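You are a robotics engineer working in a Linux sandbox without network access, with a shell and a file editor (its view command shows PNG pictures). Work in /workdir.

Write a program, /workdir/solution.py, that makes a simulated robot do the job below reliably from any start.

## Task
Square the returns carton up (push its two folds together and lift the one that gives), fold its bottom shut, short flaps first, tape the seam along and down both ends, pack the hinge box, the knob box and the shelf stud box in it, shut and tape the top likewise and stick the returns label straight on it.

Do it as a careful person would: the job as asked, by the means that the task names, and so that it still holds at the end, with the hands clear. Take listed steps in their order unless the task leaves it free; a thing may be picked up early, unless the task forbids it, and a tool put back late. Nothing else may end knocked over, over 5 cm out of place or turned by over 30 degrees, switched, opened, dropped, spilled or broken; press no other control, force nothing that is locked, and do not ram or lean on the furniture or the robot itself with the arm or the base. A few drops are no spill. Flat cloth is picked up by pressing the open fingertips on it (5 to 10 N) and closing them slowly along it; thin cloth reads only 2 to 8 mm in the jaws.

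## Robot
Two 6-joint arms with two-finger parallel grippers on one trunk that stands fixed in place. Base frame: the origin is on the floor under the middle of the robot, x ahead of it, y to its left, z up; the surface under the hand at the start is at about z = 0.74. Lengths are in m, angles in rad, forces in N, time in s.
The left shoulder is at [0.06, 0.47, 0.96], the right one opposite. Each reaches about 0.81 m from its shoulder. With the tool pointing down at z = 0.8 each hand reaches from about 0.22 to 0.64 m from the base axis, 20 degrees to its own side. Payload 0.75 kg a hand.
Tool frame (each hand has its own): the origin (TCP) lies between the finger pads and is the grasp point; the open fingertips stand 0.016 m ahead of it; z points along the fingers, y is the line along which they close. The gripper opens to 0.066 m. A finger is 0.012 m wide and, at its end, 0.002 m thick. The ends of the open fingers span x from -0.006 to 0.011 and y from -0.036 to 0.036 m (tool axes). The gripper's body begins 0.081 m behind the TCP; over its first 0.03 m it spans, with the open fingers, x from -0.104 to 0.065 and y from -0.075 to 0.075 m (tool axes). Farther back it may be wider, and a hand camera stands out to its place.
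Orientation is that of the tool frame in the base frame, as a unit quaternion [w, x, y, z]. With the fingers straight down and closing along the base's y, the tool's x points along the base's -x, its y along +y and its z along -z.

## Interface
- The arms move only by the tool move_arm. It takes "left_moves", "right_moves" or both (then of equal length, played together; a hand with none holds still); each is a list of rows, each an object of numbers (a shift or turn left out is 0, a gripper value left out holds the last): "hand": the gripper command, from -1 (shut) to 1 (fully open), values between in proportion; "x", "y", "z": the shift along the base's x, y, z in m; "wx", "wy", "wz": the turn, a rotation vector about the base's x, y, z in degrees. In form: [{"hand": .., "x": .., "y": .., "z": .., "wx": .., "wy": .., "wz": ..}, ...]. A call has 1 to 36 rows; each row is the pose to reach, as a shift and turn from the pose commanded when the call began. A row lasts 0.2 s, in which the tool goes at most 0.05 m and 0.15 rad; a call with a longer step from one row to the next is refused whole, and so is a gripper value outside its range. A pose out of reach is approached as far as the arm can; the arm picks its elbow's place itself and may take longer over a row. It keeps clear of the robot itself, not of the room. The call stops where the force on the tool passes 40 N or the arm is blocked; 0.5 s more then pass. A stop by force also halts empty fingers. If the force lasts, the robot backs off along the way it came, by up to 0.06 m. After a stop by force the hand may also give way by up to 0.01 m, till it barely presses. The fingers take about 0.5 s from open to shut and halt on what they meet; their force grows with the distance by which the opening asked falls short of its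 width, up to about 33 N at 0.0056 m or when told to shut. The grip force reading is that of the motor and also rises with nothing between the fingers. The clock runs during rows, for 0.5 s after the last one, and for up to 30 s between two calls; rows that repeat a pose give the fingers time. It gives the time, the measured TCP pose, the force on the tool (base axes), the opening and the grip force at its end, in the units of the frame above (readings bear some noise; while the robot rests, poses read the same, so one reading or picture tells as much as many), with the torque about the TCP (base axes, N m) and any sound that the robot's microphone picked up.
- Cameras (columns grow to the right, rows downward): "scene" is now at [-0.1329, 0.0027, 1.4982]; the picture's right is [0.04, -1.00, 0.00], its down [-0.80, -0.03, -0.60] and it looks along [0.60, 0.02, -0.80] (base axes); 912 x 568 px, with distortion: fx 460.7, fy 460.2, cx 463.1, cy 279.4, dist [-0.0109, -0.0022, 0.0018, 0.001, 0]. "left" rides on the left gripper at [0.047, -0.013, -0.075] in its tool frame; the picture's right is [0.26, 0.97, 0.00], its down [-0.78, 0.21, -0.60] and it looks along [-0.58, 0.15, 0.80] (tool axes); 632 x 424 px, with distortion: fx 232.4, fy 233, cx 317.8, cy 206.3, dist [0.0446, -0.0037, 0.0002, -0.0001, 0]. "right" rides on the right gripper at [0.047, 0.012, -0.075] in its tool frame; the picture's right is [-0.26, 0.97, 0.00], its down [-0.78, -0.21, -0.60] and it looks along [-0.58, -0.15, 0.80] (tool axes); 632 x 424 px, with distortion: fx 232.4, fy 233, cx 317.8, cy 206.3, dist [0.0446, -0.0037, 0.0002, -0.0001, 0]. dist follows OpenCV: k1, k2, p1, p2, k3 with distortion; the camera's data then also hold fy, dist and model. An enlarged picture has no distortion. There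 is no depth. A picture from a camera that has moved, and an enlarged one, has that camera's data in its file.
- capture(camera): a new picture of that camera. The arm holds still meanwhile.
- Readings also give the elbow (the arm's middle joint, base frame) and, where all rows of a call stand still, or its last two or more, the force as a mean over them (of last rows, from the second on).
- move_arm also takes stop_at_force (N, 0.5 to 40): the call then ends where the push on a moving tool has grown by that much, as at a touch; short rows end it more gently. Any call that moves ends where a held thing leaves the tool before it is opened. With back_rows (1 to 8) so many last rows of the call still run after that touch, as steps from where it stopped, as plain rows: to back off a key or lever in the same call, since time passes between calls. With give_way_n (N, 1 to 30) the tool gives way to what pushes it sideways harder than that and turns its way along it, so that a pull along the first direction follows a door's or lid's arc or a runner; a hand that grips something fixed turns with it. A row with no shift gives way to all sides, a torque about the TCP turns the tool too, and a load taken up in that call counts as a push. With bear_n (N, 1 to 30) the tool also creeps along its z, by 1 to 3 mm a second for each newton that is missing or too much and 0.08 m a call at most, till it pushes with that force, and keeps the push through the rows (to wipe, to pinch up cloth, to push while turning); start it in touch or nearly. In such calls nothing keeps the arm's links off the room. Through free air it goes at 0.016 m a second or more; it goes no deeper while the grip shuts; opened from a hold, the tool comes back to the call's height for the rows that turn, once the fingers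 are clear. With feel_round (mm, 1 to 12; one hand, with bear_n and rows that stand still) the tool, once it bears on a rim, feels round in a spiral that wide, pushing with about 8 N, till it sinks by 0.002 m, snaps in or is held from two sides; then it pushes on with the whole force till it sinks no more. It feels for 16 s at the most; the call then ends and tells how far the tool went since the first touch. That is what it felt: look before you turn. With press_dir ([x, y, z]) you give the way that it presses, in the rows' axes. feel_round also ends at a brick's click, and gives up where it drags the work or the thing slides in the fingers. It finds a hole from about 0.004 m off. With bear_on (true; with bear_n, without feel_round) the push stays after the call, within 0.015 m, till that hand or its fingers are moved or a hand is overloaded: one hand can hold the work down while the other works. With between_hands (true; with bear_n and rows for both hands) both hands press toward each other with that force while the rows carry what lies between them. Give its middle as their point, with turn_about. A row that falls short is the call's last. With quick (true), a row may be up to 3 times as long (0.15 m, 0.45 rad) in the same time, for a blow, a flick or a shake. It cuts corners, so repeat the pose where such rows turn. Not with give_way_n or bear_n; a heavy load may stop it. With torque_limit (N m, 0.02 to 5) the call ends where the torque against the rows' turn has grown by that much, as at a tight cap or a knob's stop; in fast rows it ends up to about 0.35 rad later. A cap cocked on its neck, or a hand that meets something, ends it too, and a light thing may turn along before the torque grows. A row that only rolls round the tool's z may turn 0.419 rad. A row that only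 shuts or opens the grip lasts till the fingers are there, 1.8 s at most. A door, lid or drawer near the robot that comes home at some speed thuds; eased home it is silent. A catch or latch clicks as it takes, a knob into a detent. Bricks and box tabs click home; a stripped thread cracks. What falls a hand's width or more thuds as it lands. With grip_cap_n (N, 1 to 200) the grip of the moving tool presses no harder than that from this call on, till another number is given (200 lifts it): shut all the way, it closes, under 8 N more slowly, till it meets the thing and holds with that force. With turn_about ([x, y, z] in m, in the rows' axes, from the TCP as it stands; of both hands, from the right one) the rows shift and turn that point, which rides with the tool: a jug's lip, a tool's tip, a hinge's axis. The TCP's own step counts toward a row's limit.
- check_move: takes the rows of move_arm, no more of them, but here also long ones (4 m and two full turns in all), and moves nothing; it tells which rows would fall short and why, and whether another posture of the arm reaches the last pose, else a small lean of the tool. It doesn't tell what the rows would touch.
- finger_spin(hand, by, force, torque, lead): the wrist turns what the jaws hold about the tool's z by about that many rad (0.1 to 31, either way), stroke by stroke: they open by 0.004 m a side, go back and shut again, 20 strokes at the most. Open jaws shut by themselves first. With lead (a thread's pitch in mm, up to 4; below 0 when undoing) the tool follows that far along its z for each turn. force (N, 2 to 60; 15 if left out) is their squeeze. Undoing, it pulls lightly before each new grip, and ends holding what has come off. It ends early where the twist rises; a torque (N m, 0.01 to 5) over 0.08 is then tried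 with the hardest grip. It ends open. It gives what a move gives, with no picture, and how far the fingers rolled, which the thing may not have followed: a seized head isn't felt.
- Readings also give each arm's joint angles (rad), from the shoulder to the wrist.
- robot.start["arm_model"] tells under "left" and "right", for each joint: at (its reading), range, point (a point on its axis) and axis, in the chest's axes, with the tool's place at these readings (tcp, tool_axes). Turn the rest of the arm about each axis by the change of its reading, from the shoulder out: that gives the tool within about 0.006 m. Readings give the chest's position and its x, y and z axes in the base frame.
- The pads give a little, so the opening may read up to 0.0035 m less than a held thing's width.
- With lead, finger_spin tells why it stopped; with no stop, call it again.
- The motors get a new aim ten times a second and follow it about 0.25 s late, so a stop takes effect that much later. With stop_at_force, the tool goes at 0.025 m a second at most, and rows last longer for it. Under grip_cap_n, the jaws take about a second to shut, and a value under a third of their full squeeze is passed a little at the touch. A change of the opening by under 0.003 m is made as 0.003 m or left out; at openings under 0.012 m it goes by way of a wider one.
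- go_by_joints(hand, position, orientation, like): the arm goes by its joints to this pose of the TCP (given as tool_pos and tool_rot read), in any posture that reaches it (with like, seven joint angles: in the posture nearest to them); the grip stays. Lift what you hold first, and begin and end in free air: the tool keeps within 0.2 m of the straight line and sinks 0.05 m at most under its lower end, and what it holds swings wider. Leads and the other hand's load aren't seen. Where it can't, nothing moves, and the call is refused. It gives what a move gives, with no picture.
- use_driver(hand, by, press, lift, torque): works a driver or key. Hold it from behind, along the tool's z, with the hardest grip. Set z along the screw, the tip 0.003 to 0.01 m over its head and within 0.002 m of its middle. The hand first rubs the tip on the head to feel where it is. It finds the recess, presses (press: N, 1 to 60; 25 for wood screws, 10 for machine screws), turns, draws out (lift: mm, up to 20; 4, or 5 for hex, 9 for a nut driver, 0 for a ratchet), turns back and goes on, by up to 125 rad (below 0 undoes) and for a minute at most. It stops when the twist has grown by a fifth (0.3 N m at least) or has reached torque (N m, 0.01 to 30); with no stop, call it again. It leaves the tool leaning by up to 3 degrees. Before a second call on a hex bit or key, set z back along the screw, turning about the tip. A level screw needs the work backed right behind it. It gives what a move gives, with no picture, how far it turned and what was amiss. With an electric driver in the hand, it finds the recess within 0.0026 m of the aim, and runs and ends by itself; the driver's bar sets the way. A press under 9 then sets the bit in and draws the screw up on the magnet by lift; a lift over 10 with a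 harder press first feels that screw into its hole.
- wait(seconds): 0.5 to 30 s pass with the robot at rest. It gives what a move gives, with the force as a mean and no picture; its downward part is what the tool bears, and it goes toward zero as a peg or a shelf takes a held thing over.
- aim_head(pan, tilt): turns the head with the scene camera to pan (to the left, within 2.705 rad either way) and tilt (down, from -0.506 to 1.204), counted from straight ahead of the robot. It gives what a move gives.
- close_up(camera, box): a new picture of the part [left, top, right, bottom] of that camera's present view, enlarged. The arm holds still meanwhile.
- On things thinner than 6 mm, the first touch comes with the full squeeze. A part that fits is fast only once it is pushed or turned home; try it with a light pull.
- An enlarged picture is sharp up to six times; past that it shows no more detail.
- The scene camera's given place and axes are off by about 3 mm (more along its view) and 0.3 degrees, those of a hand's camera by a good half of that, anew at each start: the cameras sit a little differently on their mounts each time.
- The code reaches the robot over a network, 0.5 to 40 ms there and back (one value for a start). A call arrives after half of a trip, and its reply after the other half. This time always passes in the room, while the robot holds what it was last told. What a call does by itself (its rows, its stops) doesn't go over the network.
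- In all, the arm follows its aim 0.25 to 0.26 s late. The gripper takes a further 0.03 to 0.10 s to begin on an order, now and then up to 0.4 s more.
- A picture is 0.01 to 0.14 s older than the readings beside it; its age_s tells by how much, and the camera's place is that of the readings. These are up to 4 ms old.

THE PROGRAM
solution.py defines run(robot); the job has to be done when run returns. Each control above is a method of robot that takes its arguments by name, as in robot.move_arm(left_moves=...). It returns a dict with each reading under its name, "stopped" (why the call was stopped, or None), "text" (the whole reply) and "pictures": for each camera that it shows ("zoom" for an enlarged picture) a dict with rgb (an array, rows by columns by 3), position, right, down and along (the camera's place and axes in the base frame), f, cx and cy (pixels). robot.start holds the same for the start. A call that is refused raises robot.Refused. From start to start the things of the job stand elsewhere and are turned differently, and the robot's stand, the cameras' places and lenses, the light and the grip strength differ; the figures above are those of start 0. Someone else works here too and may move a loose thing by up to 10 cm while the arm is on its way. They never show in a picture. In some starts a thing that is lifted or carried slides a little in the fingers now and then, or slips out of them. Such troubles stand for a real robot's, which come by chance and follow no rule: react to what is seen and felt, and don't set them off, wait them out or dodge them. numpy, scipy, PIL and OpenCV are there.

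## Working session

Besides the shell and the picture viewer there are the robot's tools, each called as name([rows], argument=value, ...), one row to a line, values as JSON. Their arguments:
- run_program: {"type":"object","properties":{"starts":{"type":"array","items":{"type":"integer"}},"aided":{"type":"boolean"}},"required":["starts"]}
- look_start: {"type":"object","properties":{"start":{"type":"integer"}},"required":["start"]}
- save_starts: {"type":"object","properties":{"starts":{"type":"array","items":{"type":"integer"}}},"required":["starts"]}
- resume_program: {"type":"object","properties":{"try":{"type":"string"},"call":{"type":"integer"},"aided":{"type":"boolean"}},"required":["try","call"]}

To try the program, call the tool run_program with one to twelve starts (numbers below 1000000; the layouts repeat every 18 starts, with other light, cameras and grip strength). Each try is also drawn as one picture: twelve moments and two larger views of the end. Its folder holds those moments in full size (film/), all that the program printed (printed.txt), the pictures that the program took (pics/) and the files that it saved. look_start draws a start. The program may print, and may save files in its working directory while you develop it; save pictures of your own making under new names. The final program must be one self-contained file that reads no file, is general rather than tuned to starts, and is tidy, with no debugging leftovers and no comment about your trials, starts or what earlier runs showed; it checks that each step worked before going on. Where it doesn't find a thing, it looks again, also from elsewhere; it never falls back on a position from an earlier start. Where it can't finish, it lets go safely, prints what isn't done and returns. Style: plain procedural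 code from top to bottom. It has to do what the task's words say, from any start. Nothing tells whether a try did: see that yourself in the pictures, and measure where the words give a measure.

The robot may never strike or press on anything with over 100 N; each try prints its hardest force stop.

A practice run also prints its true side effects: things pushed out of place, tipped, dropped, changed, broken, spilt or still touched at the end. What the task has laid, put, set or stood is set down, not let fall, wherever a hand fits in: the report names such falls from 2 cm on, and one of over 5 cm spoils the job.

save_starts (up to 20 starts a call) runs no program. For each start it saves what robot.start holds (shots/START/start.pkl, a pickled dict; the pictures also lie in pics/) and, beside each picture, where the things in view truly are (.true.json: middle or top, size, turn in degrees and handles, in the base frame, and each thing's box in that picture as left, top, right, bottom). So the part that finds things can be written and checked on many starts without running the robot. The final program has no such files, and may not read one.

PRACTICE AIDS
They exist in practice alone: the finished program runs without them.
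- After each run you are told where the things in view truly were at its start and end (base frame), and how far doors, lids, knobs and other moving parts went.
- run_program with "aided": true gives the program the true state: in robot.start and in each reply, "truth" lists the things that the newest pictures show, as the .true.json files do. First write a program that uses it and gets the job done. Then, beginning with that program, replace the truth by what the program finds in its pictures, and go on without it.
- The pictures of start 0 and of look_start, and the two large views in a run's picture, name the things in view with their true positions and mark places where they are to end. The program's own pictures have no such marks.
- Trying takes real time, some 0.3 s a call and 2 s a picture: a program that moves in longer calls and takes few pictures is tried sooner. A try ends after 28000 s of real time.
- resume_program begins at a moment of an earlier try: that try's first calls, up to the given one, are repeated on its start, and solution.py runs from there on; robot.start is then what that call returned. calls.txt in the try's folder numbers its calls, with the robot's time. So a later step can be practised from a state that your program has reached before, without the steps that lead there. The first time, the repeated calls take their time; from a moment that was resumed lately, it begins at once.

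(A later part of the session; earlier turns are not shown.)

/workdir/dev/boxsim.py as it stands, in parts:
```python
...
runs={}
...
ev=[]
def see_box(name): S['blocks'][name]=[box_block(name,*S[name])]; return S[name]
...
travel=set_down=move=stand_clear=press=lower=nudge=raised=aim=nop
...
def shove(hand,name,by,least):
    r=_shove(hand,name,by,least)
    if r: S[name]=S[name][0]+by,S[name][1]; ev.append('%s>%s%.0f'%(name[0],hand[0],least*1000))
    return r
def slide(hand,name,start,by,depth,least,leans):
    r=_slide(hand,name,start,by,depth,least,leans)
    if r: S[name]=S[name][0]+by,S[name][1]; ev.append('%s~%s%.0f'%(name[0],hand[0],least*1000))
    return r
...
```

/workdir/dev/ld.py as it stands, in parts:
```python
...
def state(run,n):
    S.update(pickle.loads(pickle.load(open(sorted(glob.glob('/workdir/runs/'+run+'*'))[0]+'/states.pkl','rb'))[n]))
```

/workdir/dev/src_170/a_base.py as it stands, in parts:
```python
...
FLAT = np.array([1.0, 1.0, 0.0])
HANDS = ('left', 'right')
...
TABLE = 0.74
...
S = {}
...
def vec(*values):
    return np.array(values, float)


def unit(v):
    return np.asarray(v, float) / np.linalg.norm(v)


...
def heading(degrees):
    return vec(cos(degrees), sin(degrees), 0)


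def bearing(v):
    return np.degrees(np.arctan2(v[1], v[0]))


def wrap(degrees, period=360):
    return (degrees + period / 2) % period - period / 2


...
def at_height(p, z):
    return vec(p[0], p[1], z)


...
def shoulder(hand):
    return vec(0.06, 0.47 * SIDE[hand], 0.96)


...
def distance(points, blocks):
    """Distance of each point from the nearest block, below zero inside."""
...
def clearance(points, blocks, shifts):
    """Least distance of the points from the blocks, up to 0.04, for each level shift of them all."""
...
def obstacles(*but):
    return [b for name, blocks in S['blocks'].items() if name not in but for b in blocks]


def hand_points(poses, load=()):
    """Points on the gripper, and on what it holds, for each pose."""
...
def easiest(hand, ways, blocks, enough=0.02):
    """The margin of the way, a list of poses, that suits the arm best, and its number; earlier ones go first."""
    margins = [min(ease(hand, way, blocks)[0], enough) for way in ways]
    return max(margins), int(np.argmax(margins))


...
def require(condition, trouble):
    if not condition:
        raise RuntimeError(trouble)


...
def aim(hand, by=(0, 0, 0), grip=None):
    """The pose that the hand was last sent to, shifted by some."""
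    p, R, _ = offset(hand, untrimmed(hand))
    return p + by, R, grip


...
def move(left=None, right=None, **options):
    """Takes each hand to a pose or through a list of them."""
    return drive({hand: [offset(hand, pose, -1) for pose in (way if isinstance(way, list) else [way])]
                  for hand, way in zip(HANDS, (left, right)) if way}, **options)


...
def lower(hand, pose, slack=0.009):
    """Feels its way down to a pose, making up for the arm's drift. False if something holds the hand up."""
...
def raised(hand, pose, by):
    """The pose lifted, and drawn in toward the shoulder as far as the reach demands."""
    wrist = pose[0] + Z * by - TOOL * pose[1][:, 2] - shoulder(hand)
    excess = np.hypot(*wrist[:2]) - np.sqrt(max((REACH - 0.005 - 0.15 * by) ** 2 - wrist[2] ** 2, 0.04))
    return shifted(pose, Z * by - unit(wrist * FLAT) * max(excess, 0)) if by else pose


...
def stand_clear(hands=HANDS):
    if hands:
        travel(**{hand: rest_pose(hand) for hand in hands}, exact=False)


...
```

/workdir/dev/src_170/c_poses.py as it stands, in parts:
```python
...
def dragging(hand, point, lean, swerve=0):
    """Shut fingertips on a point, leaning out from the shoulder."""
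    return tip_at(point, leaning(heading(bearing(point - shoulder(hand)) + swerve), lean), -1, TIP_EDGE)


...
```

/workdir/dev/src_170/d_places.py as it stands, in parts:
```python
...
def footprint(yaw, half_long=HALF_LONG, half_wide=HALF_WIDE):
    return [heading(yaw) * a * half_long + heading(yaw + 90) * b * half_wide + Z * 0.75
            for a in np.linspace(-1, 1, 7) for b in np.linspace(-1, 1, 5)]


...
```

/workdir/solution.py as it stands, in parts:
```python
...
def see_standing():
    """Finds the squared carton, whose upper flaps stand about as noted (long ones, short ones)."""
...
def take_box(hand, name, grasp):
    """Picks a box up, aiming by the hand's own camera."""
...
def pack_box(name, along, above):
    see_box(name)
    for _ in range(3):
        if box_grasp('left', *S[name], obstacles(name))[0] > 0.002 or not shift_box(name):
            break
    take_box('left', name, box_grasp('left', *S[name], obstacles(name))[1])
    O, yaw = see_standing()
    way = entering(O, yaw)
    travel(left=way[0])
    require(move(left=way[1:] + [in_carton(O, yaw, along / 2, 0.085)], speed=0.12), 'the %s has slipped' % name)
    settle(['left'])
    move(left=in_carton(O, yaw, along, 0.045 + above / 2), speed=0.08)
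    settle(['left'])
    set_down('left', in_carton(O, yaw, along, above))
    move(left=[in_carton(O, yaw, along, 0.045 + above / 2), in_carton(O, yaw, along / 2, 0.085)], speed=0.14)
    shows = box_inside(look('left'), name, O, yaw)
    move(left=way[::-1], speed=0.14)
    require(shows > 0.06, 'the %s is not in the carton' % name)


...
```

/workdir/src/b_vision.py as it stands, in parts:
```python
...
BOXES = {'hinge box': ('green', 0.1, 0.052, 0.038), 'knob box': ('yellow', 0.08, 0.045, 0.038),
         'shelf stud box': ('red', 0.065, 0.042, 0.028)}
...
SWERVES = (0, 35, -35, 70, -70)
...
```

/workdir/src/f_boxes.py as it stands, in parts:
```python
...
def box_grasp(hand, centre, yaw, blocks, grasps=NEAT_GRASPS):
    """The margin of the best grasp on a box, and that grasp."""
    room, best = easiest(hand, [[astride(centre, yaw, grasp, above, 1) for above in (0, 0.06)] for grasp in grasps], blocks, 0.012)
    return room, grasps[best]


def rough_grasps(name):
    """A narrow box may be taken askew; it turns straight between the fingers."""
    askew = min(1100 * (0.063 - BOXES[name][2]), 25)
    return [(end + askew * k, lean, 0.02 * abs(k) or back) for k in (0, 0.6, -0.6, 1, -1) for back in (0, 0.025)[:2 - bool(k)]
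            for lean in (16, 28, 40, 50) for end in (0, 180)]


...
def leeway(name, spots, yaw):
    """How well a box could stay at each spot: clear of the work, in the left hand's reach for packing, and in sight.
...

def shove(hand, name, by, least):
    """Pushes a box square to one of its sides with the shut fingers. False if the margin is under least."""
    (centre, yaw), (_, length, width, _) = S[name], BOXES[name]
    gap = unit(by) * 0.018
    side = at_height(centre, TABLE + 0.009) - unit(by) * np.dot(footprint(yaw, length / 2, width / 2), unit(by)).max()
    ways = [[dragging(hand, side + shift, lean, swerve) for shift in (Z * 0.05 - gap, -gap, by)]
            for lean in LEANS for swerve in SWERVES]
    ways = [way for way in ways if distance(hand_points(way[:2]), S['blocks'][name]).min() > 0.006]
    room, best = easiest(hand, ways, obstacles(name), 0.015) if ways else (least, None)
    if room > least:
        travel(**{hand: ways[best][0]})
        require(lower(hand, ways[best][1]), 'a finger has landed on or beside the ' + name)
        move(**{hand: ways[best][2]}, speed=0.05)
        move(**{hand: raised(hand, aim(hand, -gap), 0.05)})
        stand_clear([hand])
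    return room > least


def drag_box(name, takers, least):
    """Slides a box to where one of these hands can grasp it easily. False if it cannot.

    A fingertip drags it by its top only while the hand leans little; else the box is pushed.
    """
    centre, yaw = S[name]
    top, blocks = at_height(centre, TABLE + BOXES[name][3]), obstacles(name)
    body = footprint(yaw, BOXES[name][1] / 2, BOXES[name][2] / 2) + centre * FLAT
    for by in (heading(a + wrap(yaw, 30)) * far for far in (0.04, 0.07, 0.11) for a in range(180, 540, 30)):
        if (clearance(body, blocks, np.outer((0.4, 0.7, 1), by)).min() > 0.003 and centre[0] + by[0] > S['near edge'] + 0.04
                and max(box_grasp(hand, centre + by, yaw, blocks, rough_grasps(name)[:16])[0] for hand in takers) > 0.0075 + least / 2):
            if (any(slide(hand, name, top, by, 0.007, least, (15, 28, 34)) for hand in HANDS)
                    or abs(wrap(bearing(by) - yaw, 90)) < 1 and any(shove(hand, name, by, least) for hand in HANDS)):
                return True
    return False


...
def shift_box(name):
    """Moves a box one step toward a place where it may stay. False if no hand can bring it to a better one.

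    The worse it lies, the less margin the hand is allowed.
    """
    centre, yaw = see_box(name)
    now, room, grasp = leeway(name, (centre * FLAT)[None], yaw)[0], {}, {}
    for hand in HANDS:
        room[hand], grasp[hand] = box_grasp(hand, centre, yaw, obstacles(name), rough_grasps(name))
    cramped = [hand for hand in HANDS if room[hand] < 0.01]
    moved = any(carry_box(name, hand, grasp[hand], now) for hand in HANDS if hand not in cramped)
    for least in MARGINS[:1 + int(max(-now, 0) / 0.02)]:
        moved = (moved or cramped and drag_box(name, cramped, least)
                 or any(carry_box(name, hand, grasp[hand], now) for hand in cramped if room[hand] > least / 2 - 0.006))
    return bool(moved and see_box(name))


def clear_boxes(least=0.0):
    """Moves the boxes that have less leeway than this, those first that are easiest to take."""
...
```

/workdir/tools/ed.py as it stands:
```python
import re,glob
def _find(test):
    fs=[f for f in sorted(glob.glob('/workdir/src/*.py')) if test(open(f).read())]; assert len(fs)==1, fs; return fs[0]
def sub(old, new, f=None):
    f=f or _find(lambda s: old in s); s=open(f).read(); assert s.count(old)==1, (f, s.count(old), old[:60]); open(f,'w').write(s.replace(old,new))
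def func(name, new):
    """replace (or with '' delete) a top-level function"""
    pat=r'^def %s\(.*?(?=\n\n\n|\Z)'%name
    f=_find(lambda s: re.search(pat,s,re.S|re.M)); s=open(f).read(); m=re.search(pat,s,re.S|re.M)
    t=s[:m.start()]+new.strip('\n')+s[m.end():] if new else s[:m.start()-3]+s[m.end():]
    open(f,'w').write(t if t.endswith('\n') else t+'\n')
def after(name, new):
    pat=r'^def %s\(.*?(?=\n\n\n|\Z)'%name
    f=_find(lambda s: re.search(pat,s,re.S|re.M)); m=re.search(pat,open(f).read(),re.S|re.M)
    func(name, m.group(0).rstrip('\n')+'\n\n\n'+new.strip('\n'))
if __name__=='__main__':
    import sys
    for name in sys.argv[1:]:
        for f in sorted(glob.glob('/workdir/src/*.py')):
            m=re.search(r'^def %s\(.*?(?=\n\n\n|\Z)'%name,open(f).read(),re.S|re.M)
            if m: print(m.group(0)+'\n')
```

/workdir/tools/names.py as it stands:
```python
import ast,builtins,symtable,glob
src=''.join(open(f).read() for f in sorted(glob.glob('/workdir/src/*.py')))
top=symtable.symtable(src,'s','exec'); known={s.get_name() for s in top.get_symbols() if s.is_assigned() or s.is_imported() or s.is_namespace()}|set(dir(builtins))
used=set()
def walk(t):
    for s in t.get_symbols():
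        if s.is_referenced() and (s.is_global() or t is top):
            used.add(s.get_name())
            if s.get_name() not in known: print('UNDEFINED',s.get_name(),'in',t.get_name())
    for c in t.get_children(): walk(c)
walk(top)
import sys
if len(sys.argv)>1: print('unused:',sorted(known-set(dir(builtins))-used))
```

```bash
cd /workdir && cat > dev/boxone.py <<'P'
src=open('dev/boxsim.py').read().split("if __name__")[0]
exec(src)
for lay,k in [(4,2),(4,5),(8,2),(8,5),(10,5),(10,8)]:
    rng=np.random.default_rng(lay*100+k); S.clear(); state(*runs[lay])
    name=list(BOXES)[k%3]; c,yaw=S[name]
    for _ in range(100):
        by=heading(rng.uniform(0,360))*rng.uniform(0.06,0.1)
        body=np.array(footprint(yaw,BOXES[name][1]/2,BOXES[name][2]/2))+c*FLAT
        if clearance(body,obstacles(name,'leaflet'),np.outer((.3,.6,1),by)).min()>0.005 and clearance(body,S['blocks']['leaflet'],by[None])[0]>-0.02 and c[0]+by[0]>S['near edge']+.04 and c[1]+by[1]<S['left edge']-.04: break
    S[name]=c+by,yaw; see_box(name)
    print(lay,k,'orig',c,'now',S[name],'label',S['label'],'leaflet',S['blocks']['leaflet'])
    for o in BOXES:
        if o!=name: S['blocks'].pop(o,None)
    for hand in HANDS:
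        print('  ',hand,'grasp',box_grasp(hand,*S[name],obstacles(name),rough_grasps(name)),'free',box_grasp(hand,*S[name],[],rough_grasps(name)))
        centre=S[name][0]; _,length,width,_=BOXES[name]
        for a in range(0,360,90):
            by=heading(yaw+a)*0.04; gap=unit(by)*0.018
            side = at_height(centre, TABLE + 0.009) - unit(by) * np.dot(footprint(yaw, length / 2, width / 2), unit(by)).max()
            ways = [[dragging(hand, side + shift, lean, swerve) for shift in (Z * 0.05 - gap, -gap, by)] for lean in (15,28,40,50,58) for swerve in SWERVES]
            print('      dir %.0f'%wrap(yaw+a), easiest(hand,ways,obstacles(name),0.015), easiest(hand,ways,[],0.015))
P
python3 dev/boxone.py; python3 tools/ed.py get_bearings
```

```text
4 2 orig [0.612 0.059 0.754] now (array([0.652, 0.013, 0.754]), np.float64(2.3532306334003437)) label (array([0.598, 0.186, 0.815]), np.float64(-15.87601332685567)) leaflet [array([  0.841,  -0.27 , -11.333,   0.1  ,   0.22 ,   0.8  ]), array([  0.861,  -0.274, -11.333,   0.1  ,   0.22 ,   0.87 ]), array([  0.885,  -0.278, -11.333,   0.1  ,   0.22 ,   0.94 ]), array([  0.91 ,  -0.283, -11.333,   0.1  ,   0.22 ,   1.01 ])]
   left grasp (np.float64(-0.015670413371487977), (-23.099999999999998, 50, 0.02)) free (np.float64(-0.015670413371487977), (-23.099999999999998, 50, 0.02))
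      dir 2 (np.float64(-0.017774548526340316), 15) (np.float64(-0.017774548526340316), 15)
      dir 92 (np.float64(-0.030989169567759975), 20) (np.float64(-0.030989169567759975), 20)
      dir -178 (np.float64(-0.036956768180332444), 15) (np.float64(-0.036956768180332444), 15)
      dir -88 (np.float64(-0.0212388980384683), 20) (np.float64(-0.0212388980384683), 20)
   right grasp (np.float64(-0.031636969057663444), (23.099999999999998, 40, 0.02)) free (np.float64(-0.031636969057663444), (23.099999999999998, 40, 0.02))
      dir 2 (np.float64(-0.024746828160890477), 20) (np.float64(-0.024746828160890477), 20)
      dir 92 (np.float64(-0.03723542607934194), 15) (np.float64(-0.03723542607934194), 15)
      dir -178 (np.float64(-0.04250652898809025), 20) (np.float64(-0.04250652898809025), 20)
      dir -88 (np.float64(-0.03693237656215533), 15) (np.float64(-0.03693237656215533), 15)
4 5 orig [0.612 0.059 0.754] now (array([0.664, 0.015, 0.754]), np.float64(2.3532306334003437)) label (array([0.598, 0.186, 0.815]), np.float64(-15.87601332685567)) leaflet [array([  0.841,  -0.27 , -11.333,   0.1  ,   0.22 ,   0.8  ]), array([  0.861,  -0.274, -11.333,   0.1  ,   0.22 ,   0.87 ]), array([  0.885,  -0.278, -11.333,   0.1  ,   0.22 ,   0.94 ]), array([  0.91 ,  -0.283, -11.333,   0.1  ,   0.22 ,   1.01 ])]
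   left grasp (np.float64(-0.02980807474713578), (-23.099999999999998, 50, 0.02)) free (np.float64(-0.02980807474713578), (-23.099999999999998, 50, 0.02))
      dir 2 (np.float64(-0.0212388980384687), 20) (np.float64(-0.0212388980384687), 20)
      dir 92 (np.float64(-0.03710211021383248), 15) (np.float64(-0.03710211021383248), 15)
      dir -178 (np.float64(-0.0395233189738744), 15) (np.float64(-0.0395233189738744), 15)
      dir -88 (np.float64(-0.02144882845119247), 20) (np.float64(-0.02144882845119247), 20)
   right grasp (np.float64(-0.03749114351406863), (13.859999999999998, 50, 0.012)) free (np.float64(-0.03749114351406863), (13.859999999999998, 50, 0.012))
      dir 2 (np.float64(-0.0371332688796166), 15) (np.float64(-0.0371332688796166), 15)
      dir 92 (np.float64(-0.037002760031682756), 15) (np.float64(-0.037002760031682756), 15)
      dir -178 (np.float64(-0.04284410019066076), 20) (np.float64(-0.04284410019066076), 20)
      dir -88 (np.float64(-0.04160701058483174), 15) (np.float64(-0.04160701058483174), 15)
8 2 orig [ 0.601 -0.046  0.754] now (array([ 0.655, -0.009,  0.754]), np.float64(83.17563340637582)) label (array([0.578, 0.112, 0.815]), np.float64(-1.4744632016038821)) leaflet [array([ 0.765, -0.26 , -0.   ,  0.1  ,  0.225,  0.8  ]), array([ 0.785, -0.26 , -0.   ,  0.1  ,  0.225,  0.87 ]), array([ 0.81 , -0.26 , -0.   ,  0.1  ,  0.225,  0.94 ]), array([ 0.835, -0.26 , -0.   ,  0.1  ,  0.225,  1.01 ])]
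   left grasp (np.float64(-0.041811359231669565), (203.1, 50, 0.02)) free (np.float64(-0.041811359231669565), (203.1, 50, 0.02))
      dir 83 (np.float64(-0.036855653851647165), 15) (np.float64(-0.036855653851647165), 15)
      dir 173 (np.float64(-0.04080681499921934), 15) (np.float64(-0.04080681499921934), 15)
      dir -97 (np.float64(-0.020692361403724744), 20) (np.float64(-0.020692361403724744), 20)
      dir -7 (np.float64(-0.037139151112284254), 15) (np.float64(-0.037139151112284254), 15)
   right grasp (np.float64(-0.031237485549079545), (-23.099999999999998, 40, 0.02)) free (np.float64(-0.031237485549079545), (-23.099999999999998, 40, 0.02))
      dir 83 (np.float64(-0.0212388980384687), 20) (np.float64(-0.0212388980384687), 20)
      dir 173 (np.float64(-0.037127830741429634), 15) (np.float64(-0.037127830741429634), 15)
      dir -97 (np.float64(-0.036934113522265874), 15) (np.float64(-0.036934113522265874), 15)
      dir -7 (np.float64(-0.021238898038468967), 20) (np.float64(-0.021238898038468967), 20)
8 5 orig [ 0.601 -0.046  0.754] now (array([ 0.665, -0.04 ,  0.754]), np.float64(83.17563340637582)) label (array([0.578, 0.112, 0.815]), np.float64(-1.4744632016038821)) leaflet [array([ 0.765, -0.26 , -0.   ,  0.1  ,  0.225,  0.8  ]), array([ 0.785, -0.26 , -0.   ,  0.1  ,  0.225,  0.87 ]), array([ 0.81 , -0.26 , -0.   ,  0.1  ,  0.225,  0.94 ]), array([ 0.835, -0.26 , -0.   ,  0.1  ,  0.225,  1.01 ])]
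   left grasp (np.float64(-0.06669811359092714), (203.1, 50, 0.02)) free (np.float64(-0.06669811359092714), (203.1, 50, 0.02))
      dir 83 (np.float64(-0.04806543821225839), 20) (np.float64(-0.04806543821225839), 20)
      dir 173 (np.float64(-0.052067570909398175), 20) (np.float64(-0.052067570909398175), 20)
      dir -97 (np.float64(-0.03962918071198074), 15) (np.float64(-0.03962918071198074), 15)
      dir -7 (np.float64(-0.042433920726561165), 20) (np.float64(-0.042433920726561165), 20)
   right grasp (np.float64(-0.025084218969079364), (-23.099999999999998, 50, 0.02)) free (np.float64(-0.025084218969079364), (-23.099999999999998, 50, 0.02))
      dir 83 (np.float64(-0.009068997994106142), 15) (np.float64(-0.009068997994106142), 15)
      dir 173 (np.float64(-0.026491550403993834), 20) (np.float64(-0.026491550403993834), 20)
      dir -97 (np.float64(-0.03721133442239425), 15) (np.float64(-0.03721133442239425), 15)
      dir -7 (np.float64(-0.021758501859675445), 20) (np.float64(-0.021758501859675445), 20)
10 5 orig [ 0.526 -0.008  0.754] now (array([0.611, 0.04 , 0.754]), np.float64(-86.5792137015128)) label (array([0.467, 0.122, 0.815]), np.float64(0.3033006110852341)) leaflet [array([ 0.725, -0.257, -0.   ,  0.1  ,  0.228,  0.8  ]), array([ 0.745, -0.257, -0.   ,  0.1  ,  0.228,  0.87 ]), array([ 0.77 , -0.257, -0.   ,  0.1  ,  0.228,  0.94 ]), array([ 0.795, -0.257, -0.   ,  0.1  ,  0.228,  1.01 ])]
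   left grasp (np.float64(-0.00921959531785419), (13.859999999999998, 40, 0.012)) free (0.012, (23.099999999999998, 50, 0.02))
      dir -87 (np.float64(-0.01820444627966622), 17) (np.float64(0.013430910356751934), 10)
      dir 3 (np.float64(-0.01820444627966611), 16) (np.float64(0.005740137858592509), 10)
      dir 93 (np.float64(-0.021238898038468967), 20) (np.float64(-0.007387784690144918), 15)
      dir -177 (np.float64(-0.0220139439807493), 20) (np.float64(-0.012083696831593382), 10)
   right grasp (np.float64(-0.03465750008182711), (156.9, 40, 0.02)) free (np.float64(-0.03465750008182711), (156.9, 40, 0.02))
      dir -87 (np.float64(-0.03703557084096245), 15) (np.float64(-0.03703557084096245), 15)
      dir 3 (np.float64(-0.0212388980384689), 20) (np.float64(-0.0212388980384689), 20)
      dir 93 (np.float64(-0.021238898038467968), 20) (np.float64(-0.021238898038467968), 20)
      dir -177 (np.float64(-0.03709586492091643), 15) (np.float64(-0.03709586492091643), 15)
10 8 orig [ 0.526 -0.008  0.754] now (array([ 0.62 , -0.017,  0.754]), np.float64(-86.5792137015128)) label (array([0.467, 0.122, 0.815]), np.float64(0.3033006110852341)) leaflet [array([ 0.725, -0.257, -0.   ,  0.1  ,  0.228,  0.8  ]), array([ 0.745, -0.257, -0.   ,  0.1  ,  0.228,  0.87 ]), array([ 0.77 , -0.257, -0.   ,  0.1  ,  0.228,  0.94 ]), array([ 0.795, -0.257, -0.   ,  0.1  ,  0.228,  1.01 ])]
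   left grasp (np.float64(-0.018524159615436884), (23.099999999999998, 50, 0.02)) free (np.float64(-0.018524159615436884), (23.099999999999998, 50, 0.02))
      dir -87 (np.float64(-0.014828126363128996), 15) (np.float64(-0.00945718841477059), 15)
      dir 3 (np.float64(-0.021238898038468967), 20) (np.float64(-0.021238898038468967), 20)
      dir 93 (np.float64(-0.037173782273385254), 15) (np.float64(-0.037173782273385254), 15)
      dir -177 (np.float64(-0.024951934283326527), 20) (np.float64(-0.024951934283326527), 20)
   right grasp (np.float64(-0.029668268566836353), (156.9, 50, 0.02)) free (np.float64(-0.010085147719431042), (156.9, 50, 0.02))
      dir -87 (np.float64(-0.01275703091900593), 15) (np.float64(-0.01275703091900593), 15)
      dir 3 (np.float64(-0.010418764121966281), 15) (np.float64(-0.010418764121966281), 15)
      dir 93 (np.float64(-0.00599341843631409), 10) (np.float64(-0.00599341843631409), 10)
      dir -177 (np.float64(-0.020860111055909417), 15) (np.float64(-0.014894682186554396), 15)
def get_bearings():
    persist(survey)
    persist(calibrate)
    persist(survey)
    plan_work()
```

```bash
cd /workdir && grep -H "MOVED" runs/1[3-6]*/log.txt | awk '{ if ($NF+0 > 0.14) print }' | sed 's/runs\///; s/\/log.txt://' | grep -v "gun\|carton" | head -60; grep -n "^UPPER\|^FORE\|TOOL" src/a_base.py | head -3
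```

```text
135_start12   MOVED #1005 hinge box [-13.  -1.   0.] -3 hand 0.17
135_start12   MOVED #1005 knob box [-13.   0.   0.] -2 hand 0.15
135_start12   MOVED #1005 shelf stud box [-13.   2.   0.] -3 hand 0.16
142_start27   MOVED #852 knob box [12.  2.  0.] -1 hand 0.15
142_start30   MOVED #398 hinge box [ 3. 38.  0.] -1 hand 0.29
142_start30   MOVED #410 hinge box [-8. 43.  0.] -6 hand 0.23
142_start32   MOVED #991 shelf stud box [-12.   0.   0.] -3 hand 0.17
142_start37   MOVED #1007 knob box [-12.  -1.   0.] -2 hand 0.15
142_start37   MOVED #1007 shelf stud box [-12.   1.   0.] -3 hand 0.16
147_start27   MOVED #1104 hinge box [13.  0.  0.] -1 hand 0.17
147_start27   MOVED #1104 knob box [13.  1.  0.] -1 hand 0.15
147_start27   MOVED #1104 shelf stud box [12.  2.  0.] -1 hand 0.15
147_start30   MOVED #88 knob box [ 4. 12.  0.] 8 hand 0.61
149_start46   MOVED #1046 hinge box [28. 23.  0.] -13 hand 0.65
149_start46   MOVED #1046 knob box [28. 26.  0.] -13 hand 0.63
149_start46   MOVED #1046 shelf stud box [27. 40.  0.] -13 hand 0.63
150_start45   MOVED #441 shelf stud box [-1. 53.  0.] -27 hand 0.20
150_start48   MOVED #997 shelf stud box [-18.   4.   3.] -2 hand 0.16
154_start63   MOVED #1612 shelf stud box [ 16. -76.   0.] -12 hand 0.16
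154_start63   MOVED #1613 hinge box [-10.  -7.   0.] 1 hand 0.15
154_start63   MOVED #1613 shelf stud box [-10.  -8.   0.] 1 hand 0.15
154_start63   MOVED #1626 shelf stud box [32. 90.  0.] -12 hand 0.16
154_start63   MOVED #1627 shelf stud box [-2. 16.  0.] -1 hand 0.16
20:UPPER, FORE, TOOL, BEND = 0.3059, 0.3, 0.2, 0.1974
125:    wrist = P - TOOL * R[..., 2] - shoulder(hand)
142:    return shoulder(hand) + np.stack([out * np.cos(q[:, 0]), out * np.sin(q[:, 0]), up], -1) + TOOL * R[..., 2], R
```

```bash
cd /workdir && grep -n "MOVED" -B12 -A3 dev/harness.py | head -50; grep -H "MOVED.*box" runs/1[3-6]*/log.txt | grep -v " #[0-9][0-9][0-9][0-9] \| #[4-9][0-9][0-9] " | sed 's/runs\///; s/\/log.txt://' | awk '{ if ($NF+0 > 0.075) print }' | head -70
```

```text
7-class _Spy:
8-    def __init__(s, robot): s._r = robot; s.start = robot.start; s.Refused = robot.Refused
9-    def __getattr__(s, name):
10-        f = getattr(s._r, name)
11-        def g(**kw):
12-            r = f(**kw); V['n'] += 1; V['last'] = r
13-            if 'truth' in r:
14-                T.clear(); T.update({t['name']: t for t in r['truth']}); old = V.setdefault('all', {})
15-                for k, t in T.items():
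16-                    if k in old and 'centre' in t and ('box' in k or 'gun' in k or 'feeder' in k or k == 'returns carton') and 'left_tool_pos' in r:
17-                        d = vec(*t['centre']) - old[k]['centre']; near = min(np.linalg.norm(vec(*r[h + '_tool_pos']) - old[k]['centre']) for h in HANDS)
18-                        if np.linalg.norm(d) > 0.012 and abs(d[2]) < 0.004 and not any(S.get('busy', {}).values()) and (k != 'returns carton' or near > 0.2) and V.get('seen', {}).get(k, 0) > V['n'] - 8 and not ('box' in k and t['centre'][2] > 0.7605):
19:                            print('   MOVED #%d' % V['n'], k, np.round(d * 1000), '%.0f' % wrap(t['yaw'] - old[k]['yaw']), 'hand %.2f' % near)
20-                    V.setdefault('seen', {})[k] = V['n']
21-                old.update(T)
22-            if name in ('capture', 'close_up') and V['keep']:
--
132-            V['n'], key0, state = min(_STATE, key=lambda s: np.linalg.norm(key - s[1])); V['base'] = V['n']
133-            if np.linalg.norm(key - key0) > 0.006: print('   REPLAY DIFFERS', np.round(key - key0, 3))
134-            S.update(_pk.loads(_zl.decompress(_b64.b64decode(state)))); S['robot'] = spy
135-            T.update({t['name']: t for t in r.get('truth', [])})
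136-            S['scene view']['rgb'] = np.zeros(S['scene view']['rgb'], np.uint8)
137-        else: start_up(spy)
138-        exec(_PLAN, globals())
139-    except Exception: print(''.join(_tb.format_exc().splitlines(True)[-9:])); hands('at error'); mark('error')
140-    finally:
141-        _pk.dump(_LOG, open('states.pkl', 'wb'))
142-        if _PICS: _pk.dump(_PICS, open('pics.pkl', 'wb'))
143-        sys.stdout.close(); sys.stdout = out; lines = open('log.txt').read().split('\n')
144:        print('\n'.join(l[:150] for l in lines if l.startswith(('Try', 'Stop', 'The', '   STOP', '   MOVED', '   REPLAY')) or 'Error' in l)[-700:])
145-        blank()
146-def gunpose(*a, **k):
147-    g = T.get('blue tape gun'); g and print('      gun', g['centre'], g['yaw'], g['tilt'])
135_start3   MOVED #114 shelf stud box [  9. -74.   0.] 1 hand 0.08
138_start11   MOVED #59 knob box [12.  6.  0.] -1 hand 0.09
138_start2   MOVED #112 shelf stud box [40. 26.  0.] 1 hand 0.08
138_start7   MOVED #88 knob box [-15.  25.   0.] -1 hand 0.09
142_start2   MOVED #58 hinge box [-29.  38.   0.] -1 hand 0.08
142_start2   MOVED #59 hinge box [-27.  35.   0.] 0 hand 0.09
142_start3   MOVED #88 knob box [-15. -28.   0.] -2 hand 0.09
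142_start30   MOVED #398 hinge box [ 3. 38.  0.] -1 hand 0.29
142_start35   MOVED #110 shelf stud box [ 50. -26.   0.] 2 hand 0.08
142_start35   MOVED #111 shelf stud box [ 28. -14.   0.] 1 hand 0.09
147_start30   MOVED #62 knob box [-7. 18.  0.] 0 hand 0.09
147_start30   MOVED #88 knob box [ 4. 12.  0.] 8 hand 0.61
156_start44   MOVED #62 hinge box [-1. 35.  0.] 1 hand 0.08
156_start66   MOVED #132 shelf stud box [35. 65.  0.] 1 hand 0.08
156_start81   MOVED #89 hinge box [  8. -52.   0.] -1 hand 0.08
157_start59   MOVED #62 knob box [38.  7.  0.] -2 hand 0.09
157_start80   MOVED #134 shelf stud box [-31.  34.   0.] 1 hand 0.08
157_start80   MOVED #135 shelf stud box [-13.  13.   0.] 0 hand 0.10
157_start82   MOVED #134 shelf stud box [53. 17.  0.] -2 hand 0.08
157_start82   MOVED #136 shelf stud box [21.  7.  0.] 0 hand 0.10
161_start51   MOVED #61 hinge box [-22.  -6.   0.] 0 hand 0.08
161_start51   MOVED #62 hinge box [-64. -17.   0.] 0 hand 0.08
```

```bash
cd /workdir && PYTHONPATH=tools python3 - <<'P'
from ed import *
func('drag_box','''def free_shifts(name):
    """The shifts by which a box could slide without meeting anything, short ones first."""
    centre, yaw = S[name]
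    body = footprint(yaw, BOXES[name][1] / 2, BOXES[name][2] / 2) + centre * FLAT
    return [by for by in (heading(a + wrap(yaw, 30)) * far for far in (0.04, 0.07, 0.11) for a in range(180, 540, 30))
            if clearance(body, obstacles(name), np.outer((0.4, 0.7, 1), by)).min() > 0.003 and centre[0] + by[0] > S['near edge'] + 0.04]


def drag_box(name, takers, least):
    """Slides a box to where one of these hands can grasp it easily. False if it cannot.

    A fingertip has a hold on its top only while the hand leans little; else the box is pushed.
    """
    centre, yaw = S[name]
    top = at_height(centre, TABLE + BOXES[name][3])
    for by in free_shifts(name):
        if max(box_grasp(hand, centre + by, yaw, obstacles(name), rough_grasps(name)[:16])[0] for hand in takers) > 0.0075 + least / 2:
            if (any(slide(hand, name, top, by, 0.007, least, (15, 28, 34)) for hand in HANDS)
                    or any(shove(hand, name, by, least) for hand in HANDS)):
                return True
    return False


def fetch_box(name):
    """Pushes a box that lies at the end of the arms' reach toward either shoulder. False if it cannot."""
    def far(by):
        return min(np.linalg.norm((S[name][0] + by - shoulder(hand)) * FLAT) for hand in HANDS)
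    return far(0) > 0.66 and any(shove(hand, name, by, least) for least in (-0.008, -0.016, -0.024)
                                 for by in free_shifts(name) if far(by) < far(0) - 0.012 for hand in HANDS)
''')
func('shove','''def shove(hand, name, by, least):
    """Pushes a box with the shut fingers. False unless the shift is square to a side and the margin over least."""
    (centre, yaw), (_, length, width, _) = S[name], BOXES[name]
    if abs(wrap(bearing(by) - yaw, 90)) > 1:
        return False
    gap = unit(by) * 0.018
    side = at_height(centre, TABLE + 0.011) - unit(by) * np.dot(footprint(yaw, length / 2, width / 2), unit(by)).max()
    ways = [[dragging(hand, side + shift, lean, swerve) for shift in (Z * 0.045 - gap, -gap, by)]
            for lean in LEANS for swerve in SWERVES]
    ways = [way for way in ways if distance(hand_points(way[:2]), S['blocks'][name]).min() > 0.006]
    room, best = easiest(hand, ways, obstacles(name), 0.015) if ways else (least, None)
    if room > least:
        travel(**{hand: ways[best][0]})
        require(lower(hand, ways[best][1]), 'a finger has landed on or beside the ' + name)
        move(**{hand: ways[best][2]}, speed=0.05)
        move(**{hand: raised(hand, aim(hand, -gap), 0.05)})
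        stand_clear([hand])
    return room > least
''')
sub("    return bool(moved and see_box(name))","    return bool((moved or fetch_box(name)) and see_box(name))")
P
sed -i 's/name=list(BOXES)\[k%3\]; c,yaw=S\[name\]/name=list(BOXES)[2 if len(sys.argv)>3 else k%3]; c,yaw=S[name]/' dev/boxsim.py; (time python3 dev/boxsim.py 16 2 s) 2>&1
```

```text
288 cases; layouts 18
4 0 s [0.69 0.05] [  25   25 -129] kL12 hL12 2
4 2 s [0.65 0.01] [  25   25 -124] kL12 hL12 2
4 5 s [0.66 0.01] [  25   25 -131] kL12 hL12 2
4 6 s [0.69 0.05] [  25   25 -132] kL12 hL12 2
4 7 s [0.69 0.05] [  25   25 -132] kL12 hL12 2
4 9 s [0.71 0.07] [  25   25 -136] kL12 hL12 2
4 11 s [0.7  0.06] [  25   25 -136] kL12 hL12 2
4 13 s [0.67 0.07] [  25   25 -105] kL12 hL12 2
7 0 s [ 0.65 -0.01] [25 24 25] hL12 k~l8 kL12 sR-4 sL12 2
7 1 s [ 0.74 -0.12] [25 24 25] hL12 k~l8 kL12 sR-10 sL12 2
7 2 s [ 0.7  -0.03] [  25   24 -199] hL12 k~l8 kL12 2
7 6 s [ 0.73 -0.07] [  25   24 -244] hL12 k~l8 kL12 2
7 10 s [ 0.66 -0.01] [25 24 25] hL12 k~l8 kL12 sR-8 sL12 2
7 11 s [ 0.73 -0.11] [25 24 25] hL12 k~l8 kL12 sR-12 sL12 2
7 14 s [0.68 0.01] [  25   24 -153] hL12 k~l8 kL12 2
8 1 s [ 0.66 -0.01] [  25   25 -158] hL12 kL12 1
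8 2 s [ 0.65 -0.01] [  25   25 -150] hL12 kL12 1
8 4 s [0.65 0.  ] [  25   25 -142] hL12 kL12 1
8 5 s [ 0.67 -0.04] [  25   25 -177] hL12 kL12 1
8 11 s [ 0.67 -0.  ] [  25   25 -160] hL12 kL12 1
8 13 s [ 0.66 -0.01] [  25   25 -155] hL12 kL12 1
8 14 s [ 0.65 -0.01] [  25   25 -149] hL12 kL12 1
8 15 s [ 0.66 -0.11] [25 25 25] hL12 kL12 s~r0 sR12 sL12 1
10 1 s [0.59 0.02] [25 25 11] kL12 h~l8 hL12 sR-6 1
10 4 s [ 0.59 -0.01] [25 24  5] kL12 h~l8 hL12 s~r0 sR12 1
10 5 s [0.61 0.04] [25 25 25] kL12 h~l8 hL12 s~l-8 s~l8 sL12 2
10 6 s [ 0.59 -0.08] [25 24  5] kL12 h~l8 hL12 s~r0 sR12 1
10 7 s [0.61 0.03] [25 24  5] kL12 h~l8 hL12 s~l-8 sR12 1
10 8 s [ 0.62 -0.02] [25 25 25] kL12 h~l8 hL12 s>r-16 sL-6 2
10 9 s [0.6  0.02] [25 24  5] kL12 h~l8 hL12 s~l-8 sR12 1
10 10 s [0.59 0.04] [25 25 25] kL12 h~l8 hL12 s~l0 sR12 sL12 2
10 11 s [0.59 0.04] [25 24  5] kL12 h~l8 hL12 s~l0 sR12 1
10 15 s [0.59 0.  ] [25 24  5] kL12 h~l8 hL12 s~l-8 sR12 2
13 3 s [0.59 0.05] [25 24  5] hL12 kL12 s~l0 sR12 1
14 0 s [0.63 0.03] [  25    6 -126] hL12 1
14 1 s [0.58 0.1 ] [25  6 25] hL12 s~l0 sR12 sL12 1
14 6 s [0.61 0.05] [25  6 25] hL12 s~l-8 s~l0 sR12 sL12 2
14 10 s [0.58 0.1 ] [25  6 25] hL12 s~l0 sR12 sL12 1
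14 11 s [ 0.62 -0.  ] [  25    6 -137] hL12 1
14 12 s [0.62 0.05] [25  6 25] hL12 s~l0 sR12 sL12 1
14 13 s [0.62 0.  ] [  25    6 -132] hL12 1

real	2m16.721s
user	4m27.424s
sys	0m3.009s
```

```bash
cd /workdir && ./b.sh -r 171_start119 56 'S["reading"]=S["robot"].start; take_stock(HANDS); stand_clear()
clear_boxes()
print("CLEARED",[(n,np.round(S[n][0],2)) for n in BOXES])
for lean,name in ((50,"shelf stud box"),(28,"shelf stud box"),(50,"hinge box"),(15,"knob box"),(40,"shelf stud box")):
    LEANS=(lean,)
    c,yaw=see_box(name)
    done=0
    for by in free_shifts(name)[::1 if lean!=28 else -1]:
        try: r=np.linalg.norm(by)<0.08 and shove("left",name,by,0.0)
        except RuntimeError as e: print("ERR",e); let_go(); r=True
        if r:
            c2,y2=see_box(name); print("RES",lean,name,np.round(by*1000),np.round((c2-c)*1000),round(wrap(y2-yaw,180))); break
    else: print("RES none",lean,name)
'
```

```text
built
```

resume_program(try="170_start119", call=118, aided=true)

```text
start 119: the program ran to its end; ended at 241 s after 112 calls; force stops 0; side effects: none; picture: runs/173_start119/film.png
truly, at the start (base frame, m): returns carton middle [0.401, -0.153, 0.742], turned -97.0 degrees; hinge box middle [0.317, 0.29, 0.759], turned 82.0 degrees; returns carton inside top [0.357, -0.148, 0.818], turned -97.0 degrees; knob box middle [0.358, 0.055, 0.759], turned -103.0 degrees; shelf stud box middle [0.482, 0.039, 0.754], turned -87.0 degrees; returns label middle [0.587, 0.115, 0.815], turned -79.0 degrees; returns carton left bottom flap middle [0.321, -0.108, 0.748], turned to 0.0 degrees (shut 90.0, open 0.0); returns carton front bottom flap middle [0.313, -0.143, 0.742], turned to 0.0 degrees (shut 90.0, open 0.0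); returns carton left wall middle [0.405, -0.118, 0.748], turned to 2.0 degrees (shut 90.0, open 0.0); returns carton back bottom flap middle [0.296, -0.292, 0.751], turned to 0.0 degrees (shut 90.0, open 0.0); returns carton left top flap middle [0.489, -0.128, 0.748], turned to 0.0 degrees (shut 90.0, open 0.0); returns carton back wall middle [0.384, -0.302, 0.751], turned to 178.0 degrees (shut 90.0, open 0.0); returns carton front top flap middle [0.489, -0.163, 0.742], turned to 0.0 degrees (shut 90.0, open 0.0); returns carton back top flap middle [0.472, -0.312, 0.751], turned to 0.0 degrees (shut 90.0, open 0.0); label feeder middle [0.613, 0.12, 0.777], turned -79.0 degrees
truly, at the end (base frame, m): returns carton middle [0.401, -0.153, 0.742], turned -97.0 degrees; hinge box middle [0.317, 0.29, 0.759], turned 82.0 degrees; returns carton inside top [0.357, -0.148, 0.818], turned -97.0 degrees; knob box middle [0.322, 0.418, 0.759], turned 33.0 degrees; shelf stud box middle [0.442, 0.378, 0.754], turned -148.0 degrees; returns label middle [0.587, 0.115, 0.815], turned -79.0 degrees; blue tape gun middle [0.499, -0.577, 0.769], turned 30.0 degrees; returns carton right wall middle [0.38, -0.337, 0.744], turned to 2.0 degrees (shut 90.0, open 0.0); returns carton back bottom flap middle [0.296, -0.292, 0.751], turned to 0.0 degrees (shut 90.0, open 0.0); returns carton right top flap middle [0.464, -0.346, 0.744], turned to -0.0 degrees (shut 90.0, open 0.0); returns carton back wall middle [0.384, -0.302, 0.751], turned to 178.0 degrees (shut 90.0, open 0.0)
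truly, parts that move: returns carton left bottom flap turns from 90 (shut) to 0 (open) degrees: 0 at the start, 0 to 0 on the way, 0 at the end; returns carton front bottom flap turns from 90 (shut) to 0 (open) degrees: 0 at the start, 0 to 0 on the way, 0 at the end; returns carton left wall turns from 90 (shut) to 0 (open) degrees: 2 at the start, 2 to 2 on the way, 2 at the end; returns carton back bottom flap turns from 90 (shut) to 0 (open) degrees: 0 at the start, 0 to 0 on the way, 0 at the end; returns carton left top flap turns from 90 (shut) to 0 (open) degrees: 0 at the start, 0 to 0 on the way, 0 at the end; returns carton back wall turns from 90 (shut) to 0 (open) degrees: 178 at the start, 178 to 178 on the way, 178 at the end; returns carton front top flap turns from 90 (shut) to 0 (open) degrees: 0 at the start, 0 to 0 on the way, 0 at the end; returns carton back top flap turns from 90 (shut) to 0 (open) degrees: 0 at the start, 0 to 0 on the way, 0 at the end
   REPLAY DIFFERS [ 0.002 -0.     0.006  0.003  0.003  0.005 -0.052]
   MOVED #79 shelf stud box [-54.   5.   0.] 2 hand 0.06
   MOVED #125 shelf stud box [-43. -20.   0.] -4 hand 0.02
   MOVED #136 shelf stud box [70. 42.  0.] 9 hand 0.04
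   MOVED #150 knob box [-38. -24.   0.] 1 hand 0.01
   MOVED #164 shelf stud box [-44. -24.   0.] -4 hand 0.01
```

```bash
cd /workdir && grep -v "^   wrist" runs/173_start119/log.txt | cut -c1-170 | head -70
```

```text
   REPLAY DIFFERS [ 0.002 -0.     0.006  0.003  0.003  0.005 -0.052]
   hinge box #60 [0.319 0.292] 79 err [2. 2.] -2.8
   knob box #61 [0.363 0.445] 33 err [2. 3.] 0.9
   shelf stud box #62 [0.514 0.109] -87 err [ 2. -0.] 0.2
   shelf stud box #63 [0.514 0.109] -87 err [ 2. -0.] 0.2
   MOVED #79 shelf stud box [-54.   5.   0.] 2 hand 0.06
   shelf stud box #84 [0.449 0.115] -87 err [ 1. -0.] -0.9
MARK 84 shift_box t=154 real=29 O[ 0.393 -0.227  0.746] y-96.3 t[ 1.  -0.1 -0. ] th2.0 
   shelf stud box #85 [0.449 0.115] -86 err [ 1. -0.] -0.3
   took shelf stud box [ 0. 16.  0.] #99 l[0.439 0.103 0.801] lag[ 9 -7 26] F[ 0  0 -3] o41 r[ 0.281 -0.624  1.028] lag[ 0 -1  2] F[0 0 2] o66
      box-tip [20.  3. -5.] 2
   shelf stud box #114 [0.464 0.382] 31 err [2. 1.] 0.2
MARK 114 shift_box t=187 real=62 O[ 0.393 -0.227  0.746] y-96.3 t[ 1.  -0.1 -0. ] th2.0 
CLEARED [('hinge box', array([0.32, 0.29, 0.76])), ('knob box', array([0.36, 0.44, 0.76])), ('shelf stud box', array([0.46, 0.38, 0.75]))]
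   shelf stud box #115 [0.464 0.382] 31 err [2. 1.] 0.2
   MOVED #125 shelf stud box [-43. -20.   0.] -4 hand 0.02
   shelf stud box #128 [0.42  0.362] 27 err [3. 2.] 0.5
RES 50 shelf stud box [-34. -21.   0.] [-44. -20.   0.] -4
   shelf stud box #129 [0.419 0.362] 28 err [2. 2.] 0.7
   MOVED #136 shelf stud box [70. 42.  0.] 9 hand 0.04
   shelf stud box #141 [0.49  0.403] 36 err [3. 1.] 0.2
RES 28 shelf stud box [62. 33.  0.] [70. 41.  0.] 8
   hinge box #142 [0.319 0.292] 80 err [2. 2.] -2.4
RES none 50 hinge box
   knob box #143 [0.363 0.445] 33 err [2. 3.] 1.1
   MOVED #150 knob box [-38. -24.   0.] 1 hand 0.01
   knob box #153 [0.324 0.42 ] 34 err [2. 2.] 0.8
RES 15 knob box [-33. -22.   0.] [-39. -25.   0.] 1
   shelf stud box #154 [0.49  0.403] 36 err [3. 1.] 0.0
   MOVED #164 shelf stud box [-44. -24.   0.] -4 hand 0.01
   shelf stud box #167 [0.445 0.379] 32 err [3. 1.] 0.3
RES 40 shelf stud box [-32. -24.   0.] [-45. -24.   0.] -4
```

```bash
cd /workdir && python3 - <<'P'
exec(open('dev/ld.py').read())
state('171_start119',56)
name='shelf stud box'
for c in ((0.514,0.109),(0.50,0.109),(0.49,0.109),(0.48,0.109),(0.47,0.109)):
    print(c,box_grasp('left',vec(*c,0.754),-87,obstacles('carton',*BOXES)),box_grasp('left',vec(*c,0.754),-87,[]))
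P
```

```text
(0.514, 0.109) (np.float64(-0.021162226073905378), (180, 16, 0)) (0.012, (0, 16, 0))
(0.5, 0.109) (np.float64(-0.01529715363858046), (0, 16, 0)) (0.012, (0, 16, 0))
(0.49, 0.109) (np.float64(-0.005461118050146631), (0, 16, 0)) (0.012, (0, 16, 0))
(0.48, 0.109) (np.float64(0.0025644587967282094), (180, 16, 0)) (0.012, (0, 16, 0))
(0.47, 0.109) (0.012, (180, 16, 0)) (0.012, (0, 16, 0))
```

```bash
cd /workdir && PYTHONPATH=tools python3 - <<'P'
from ed import *
sub("""    take_box('left', name, box_grasp('left', *S[name], obstacles(name))[1])
    O, yaw = see_standing()""","""    grasp = box_grasp('left', *S[name], obstacles(name))[1]
    require(box_grasp('left', *S[name], obstacles('carton', *BOXES), [grasp])[0] > -0.014, 'the hand cannot get at the ' + name)
    take_box('left', name, grasp)
    O, yaw = see_standing()""")
P
./b.sh final && python3 tools/names.py u; cp solution.py dev/final_174.py; rm -rf dev/src_174; cp -r src dev/src_174
diff dev/final_170.py solution.py
```

```text
built final
unused: ['run']
515a516,517
> LEANS = (15, 28, 40, 50)
> SWERVES = (0, 35, -35, 70, -70)
1659c1661
< def slide(hand, name, start, by, depth, least):
---
> def slide(hand, name, start, by, depth, least, leans):
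1662c1664
<             for lean in (15, 28, 40, 50) for swerve in (0, 35, -35, 70, -70)]
---
>             for lean in leans for swerve in SWERVES]
1673,1674c1675,1696
< def drag_box(name, takers, least):
<     """Slides a box, with a fingertip on its top, to where one of these hands can grasp it easily. False if it cannot."""
---
> def shove(hand, name, by, least):
>     """Pushes a box with the shut fingers. False unless the shift is square to a side and the margin over least."""
>     (centre, yaw), (_, length, width, _) = S[name], BOXES[name]
>     if abs(wrap(bearing(by) - yaw, 90)) > 1:
>         return False
>     gap = unit(by) * 0.018
>     side = at_height(centre, TABLE + 0.011) - unit(by) * np.dot(footprint(yaw, length / 2, width / 2), unit(by)).max()
>     ways = [[dragging(hand, side + shift, lean, swerve) for shift in (Z * 0.045 - gap, -gap, by)]
>             for lean in LEANS for swerve in SWERVES]
>     ways = [way for way in ways if distance(hand_points(way[:2]), S['blocks'][name]).min() > 0.006]
>     room, best = easiest(hand, ways, obstacles(name), 0.015) if ways else (least, None)
>     if room > least:
>         travel(**{hand: ways[best][0]})
>         require(lower(hand, ways[best][1]), 'a finger has landed on or beside the ' + name)
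>         move(**{hand: ways[best][2]}, speed=0.05)
>         move(**{hand: raised(hand, aim(hand, -gap), 0.05)})
>         stand_clear([hand])
>     return room > least
> 
> 
> def free_shifts(name):
>     """The shifts by which a box could slide without meeting anything, short ones first."""
1676d1697
<     top, blocks = at_height(centre, TABLE + BOXES[name][3]), obstacles(name)
1678,1681c1699,1713
<     for by in (heading(a) * far for far in (0.04, 0.07, 0.11) for a in range(180, 540, 30)):
<         if (clearance(body, blocks, np.outer((0.4, 0.7, 1), by)).min() > 0.003 and centre[0] + by[0] > S['near edge'] + 0.04
<                 and max(box_grasp(hand, centre + by, yaw, blocks, rough_grasps(name)[:16])[0] for hand in takers) > 0.0075 + least / 2):
<             if any(slide(hand, name, top, by, 0.007, least) for hand in HANDS):
---
>     return [by for by in (heading(a + wrap(yaw, 30)) * far for far in (0.04, 0.07, 0.11) for a in range(180, 540, 30))
>             if clearance(body, obstacles(name), np.outer((0.4, 0.7, 1), by)).min() > 0.003 and centre[0] + by[0] > S['near edge'] + 0.04]
> 
> 
> def drag_box(name, takers, least):
>     """Slides a box to where one of these hands can grasp it easily. False if it cannot.
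> 
>     A fingertip has a hold on its top only while the hand leans little; else the box is pushed.
>     """
>     centre, yaw = S[name]
>     top = at_height(centre, TABLE + BOXES[name][3])
>     for by in free_shifts(name):
>         if max(box_grasp(hand, centre + by, yaw, obstacles(name), rough_grasps(name)[:16])[0] for hand in takers) > 0.0075 + least / 2:
>             if (any(slide(hand, name, top, by, 0.007, least, (15, 28, 34)) for hand in HANDS)
>                     or any(shove(hand, name, by, least) for hand in HANDS)):
1685a1718,1725
> def fetch_box(name):
>     """Pushes a box that lies at the end of the arms' reach toward either shoulder. False if it cannot."""
>     def far(by):
>         return min(np.linalg.norm((S[name][0] + by - shoulder(hand)) * FLAT) for hand in HANDS)
>     return far(0) > 0.66 and any(shove(hand, name, by, least) for least in (-0.008, -0.016, -0.024)
>                                  for by in free_shifts(name) if far(by) < far(0) - 0.012 for hand in HANDS)
> 
> 
1716c1756
<     return bool(moved and see_box(name))
---
>     return bool((moved or fetch_box(name)) and see_box(name))
2109c2149
<     require(any(slide('right', 'gun', top, (GUN_YARD - middle) * FLAT * share, 0.019, least)
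---
>     require(any(slide('right', 'gun', top, (GUN_YARD - middle) * FLAT * share, 0.019, least, LEANS)
2382c2422,2424
<     take_box('left', name, box_grasp('left', *S[name], obstacles(name))[1])
---
>     grasp = box_grasp('left', *S[name], obstacles(name))[1]
>     require(box_grasp('left', *S[name], obstacles('carton', *BOXES), [grasp])[0] > -0.014, 'the hand cannot get at the ' + name)
>     take_box('left', name, grasp)
```

```bash
cd /workdir && python3 - <<'P'
exec(open('dev/boxsim.py').read().split("if __name__")[0])
for lay in sorted(runs):
    S.clear(); state(*runs[lay]); ev.clear(); clear_boxes()
    print(lay,[int(1000*leeway(n,(S[n][0]*FLAT)[None],S[n][1])[0]) for n in BOXES],' '.join(ev))
P
```

```text
0 [9, 25, 25] kL12 sL12
1 [10, 25, 25] kL12 sL12
2 [20, 25, 25] hL12 kL12 sL12
3 [25, 25, 25] hL12 kL12 sL12
4 [24, 25, 20] kL12 hL12 sL11
5 [4, 25, 25] kL12 sL12
6 [7, 25, 25] kL12 sL12
7 [25, 24, 25] hL12 k~l8 kL12 sR12 sL12
8 [25, 25, 15] hL12 kL12 sR12
9 [25, 25, 25] sL12 hL12 kR12 kL12
10 [25, 24, 4] kL12 h~l8 hL12 sR12
11 [25, 25, 24] kL12 sL12
12 [25, 25, 23] k~l8 kL12 sR12 sL12 hR12 h~l8 hL12
13 [25, 25, 25] hL12 kL12 sL11
14 [25, 6, 25] hL12 sR12 sL12
15 [25, 17, 20] hL12 sL12
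16 [20, 25, 25] kL12 h~l8 hL12 sL12
17 [24, 20, 25] hL12 kL12 sL12
```

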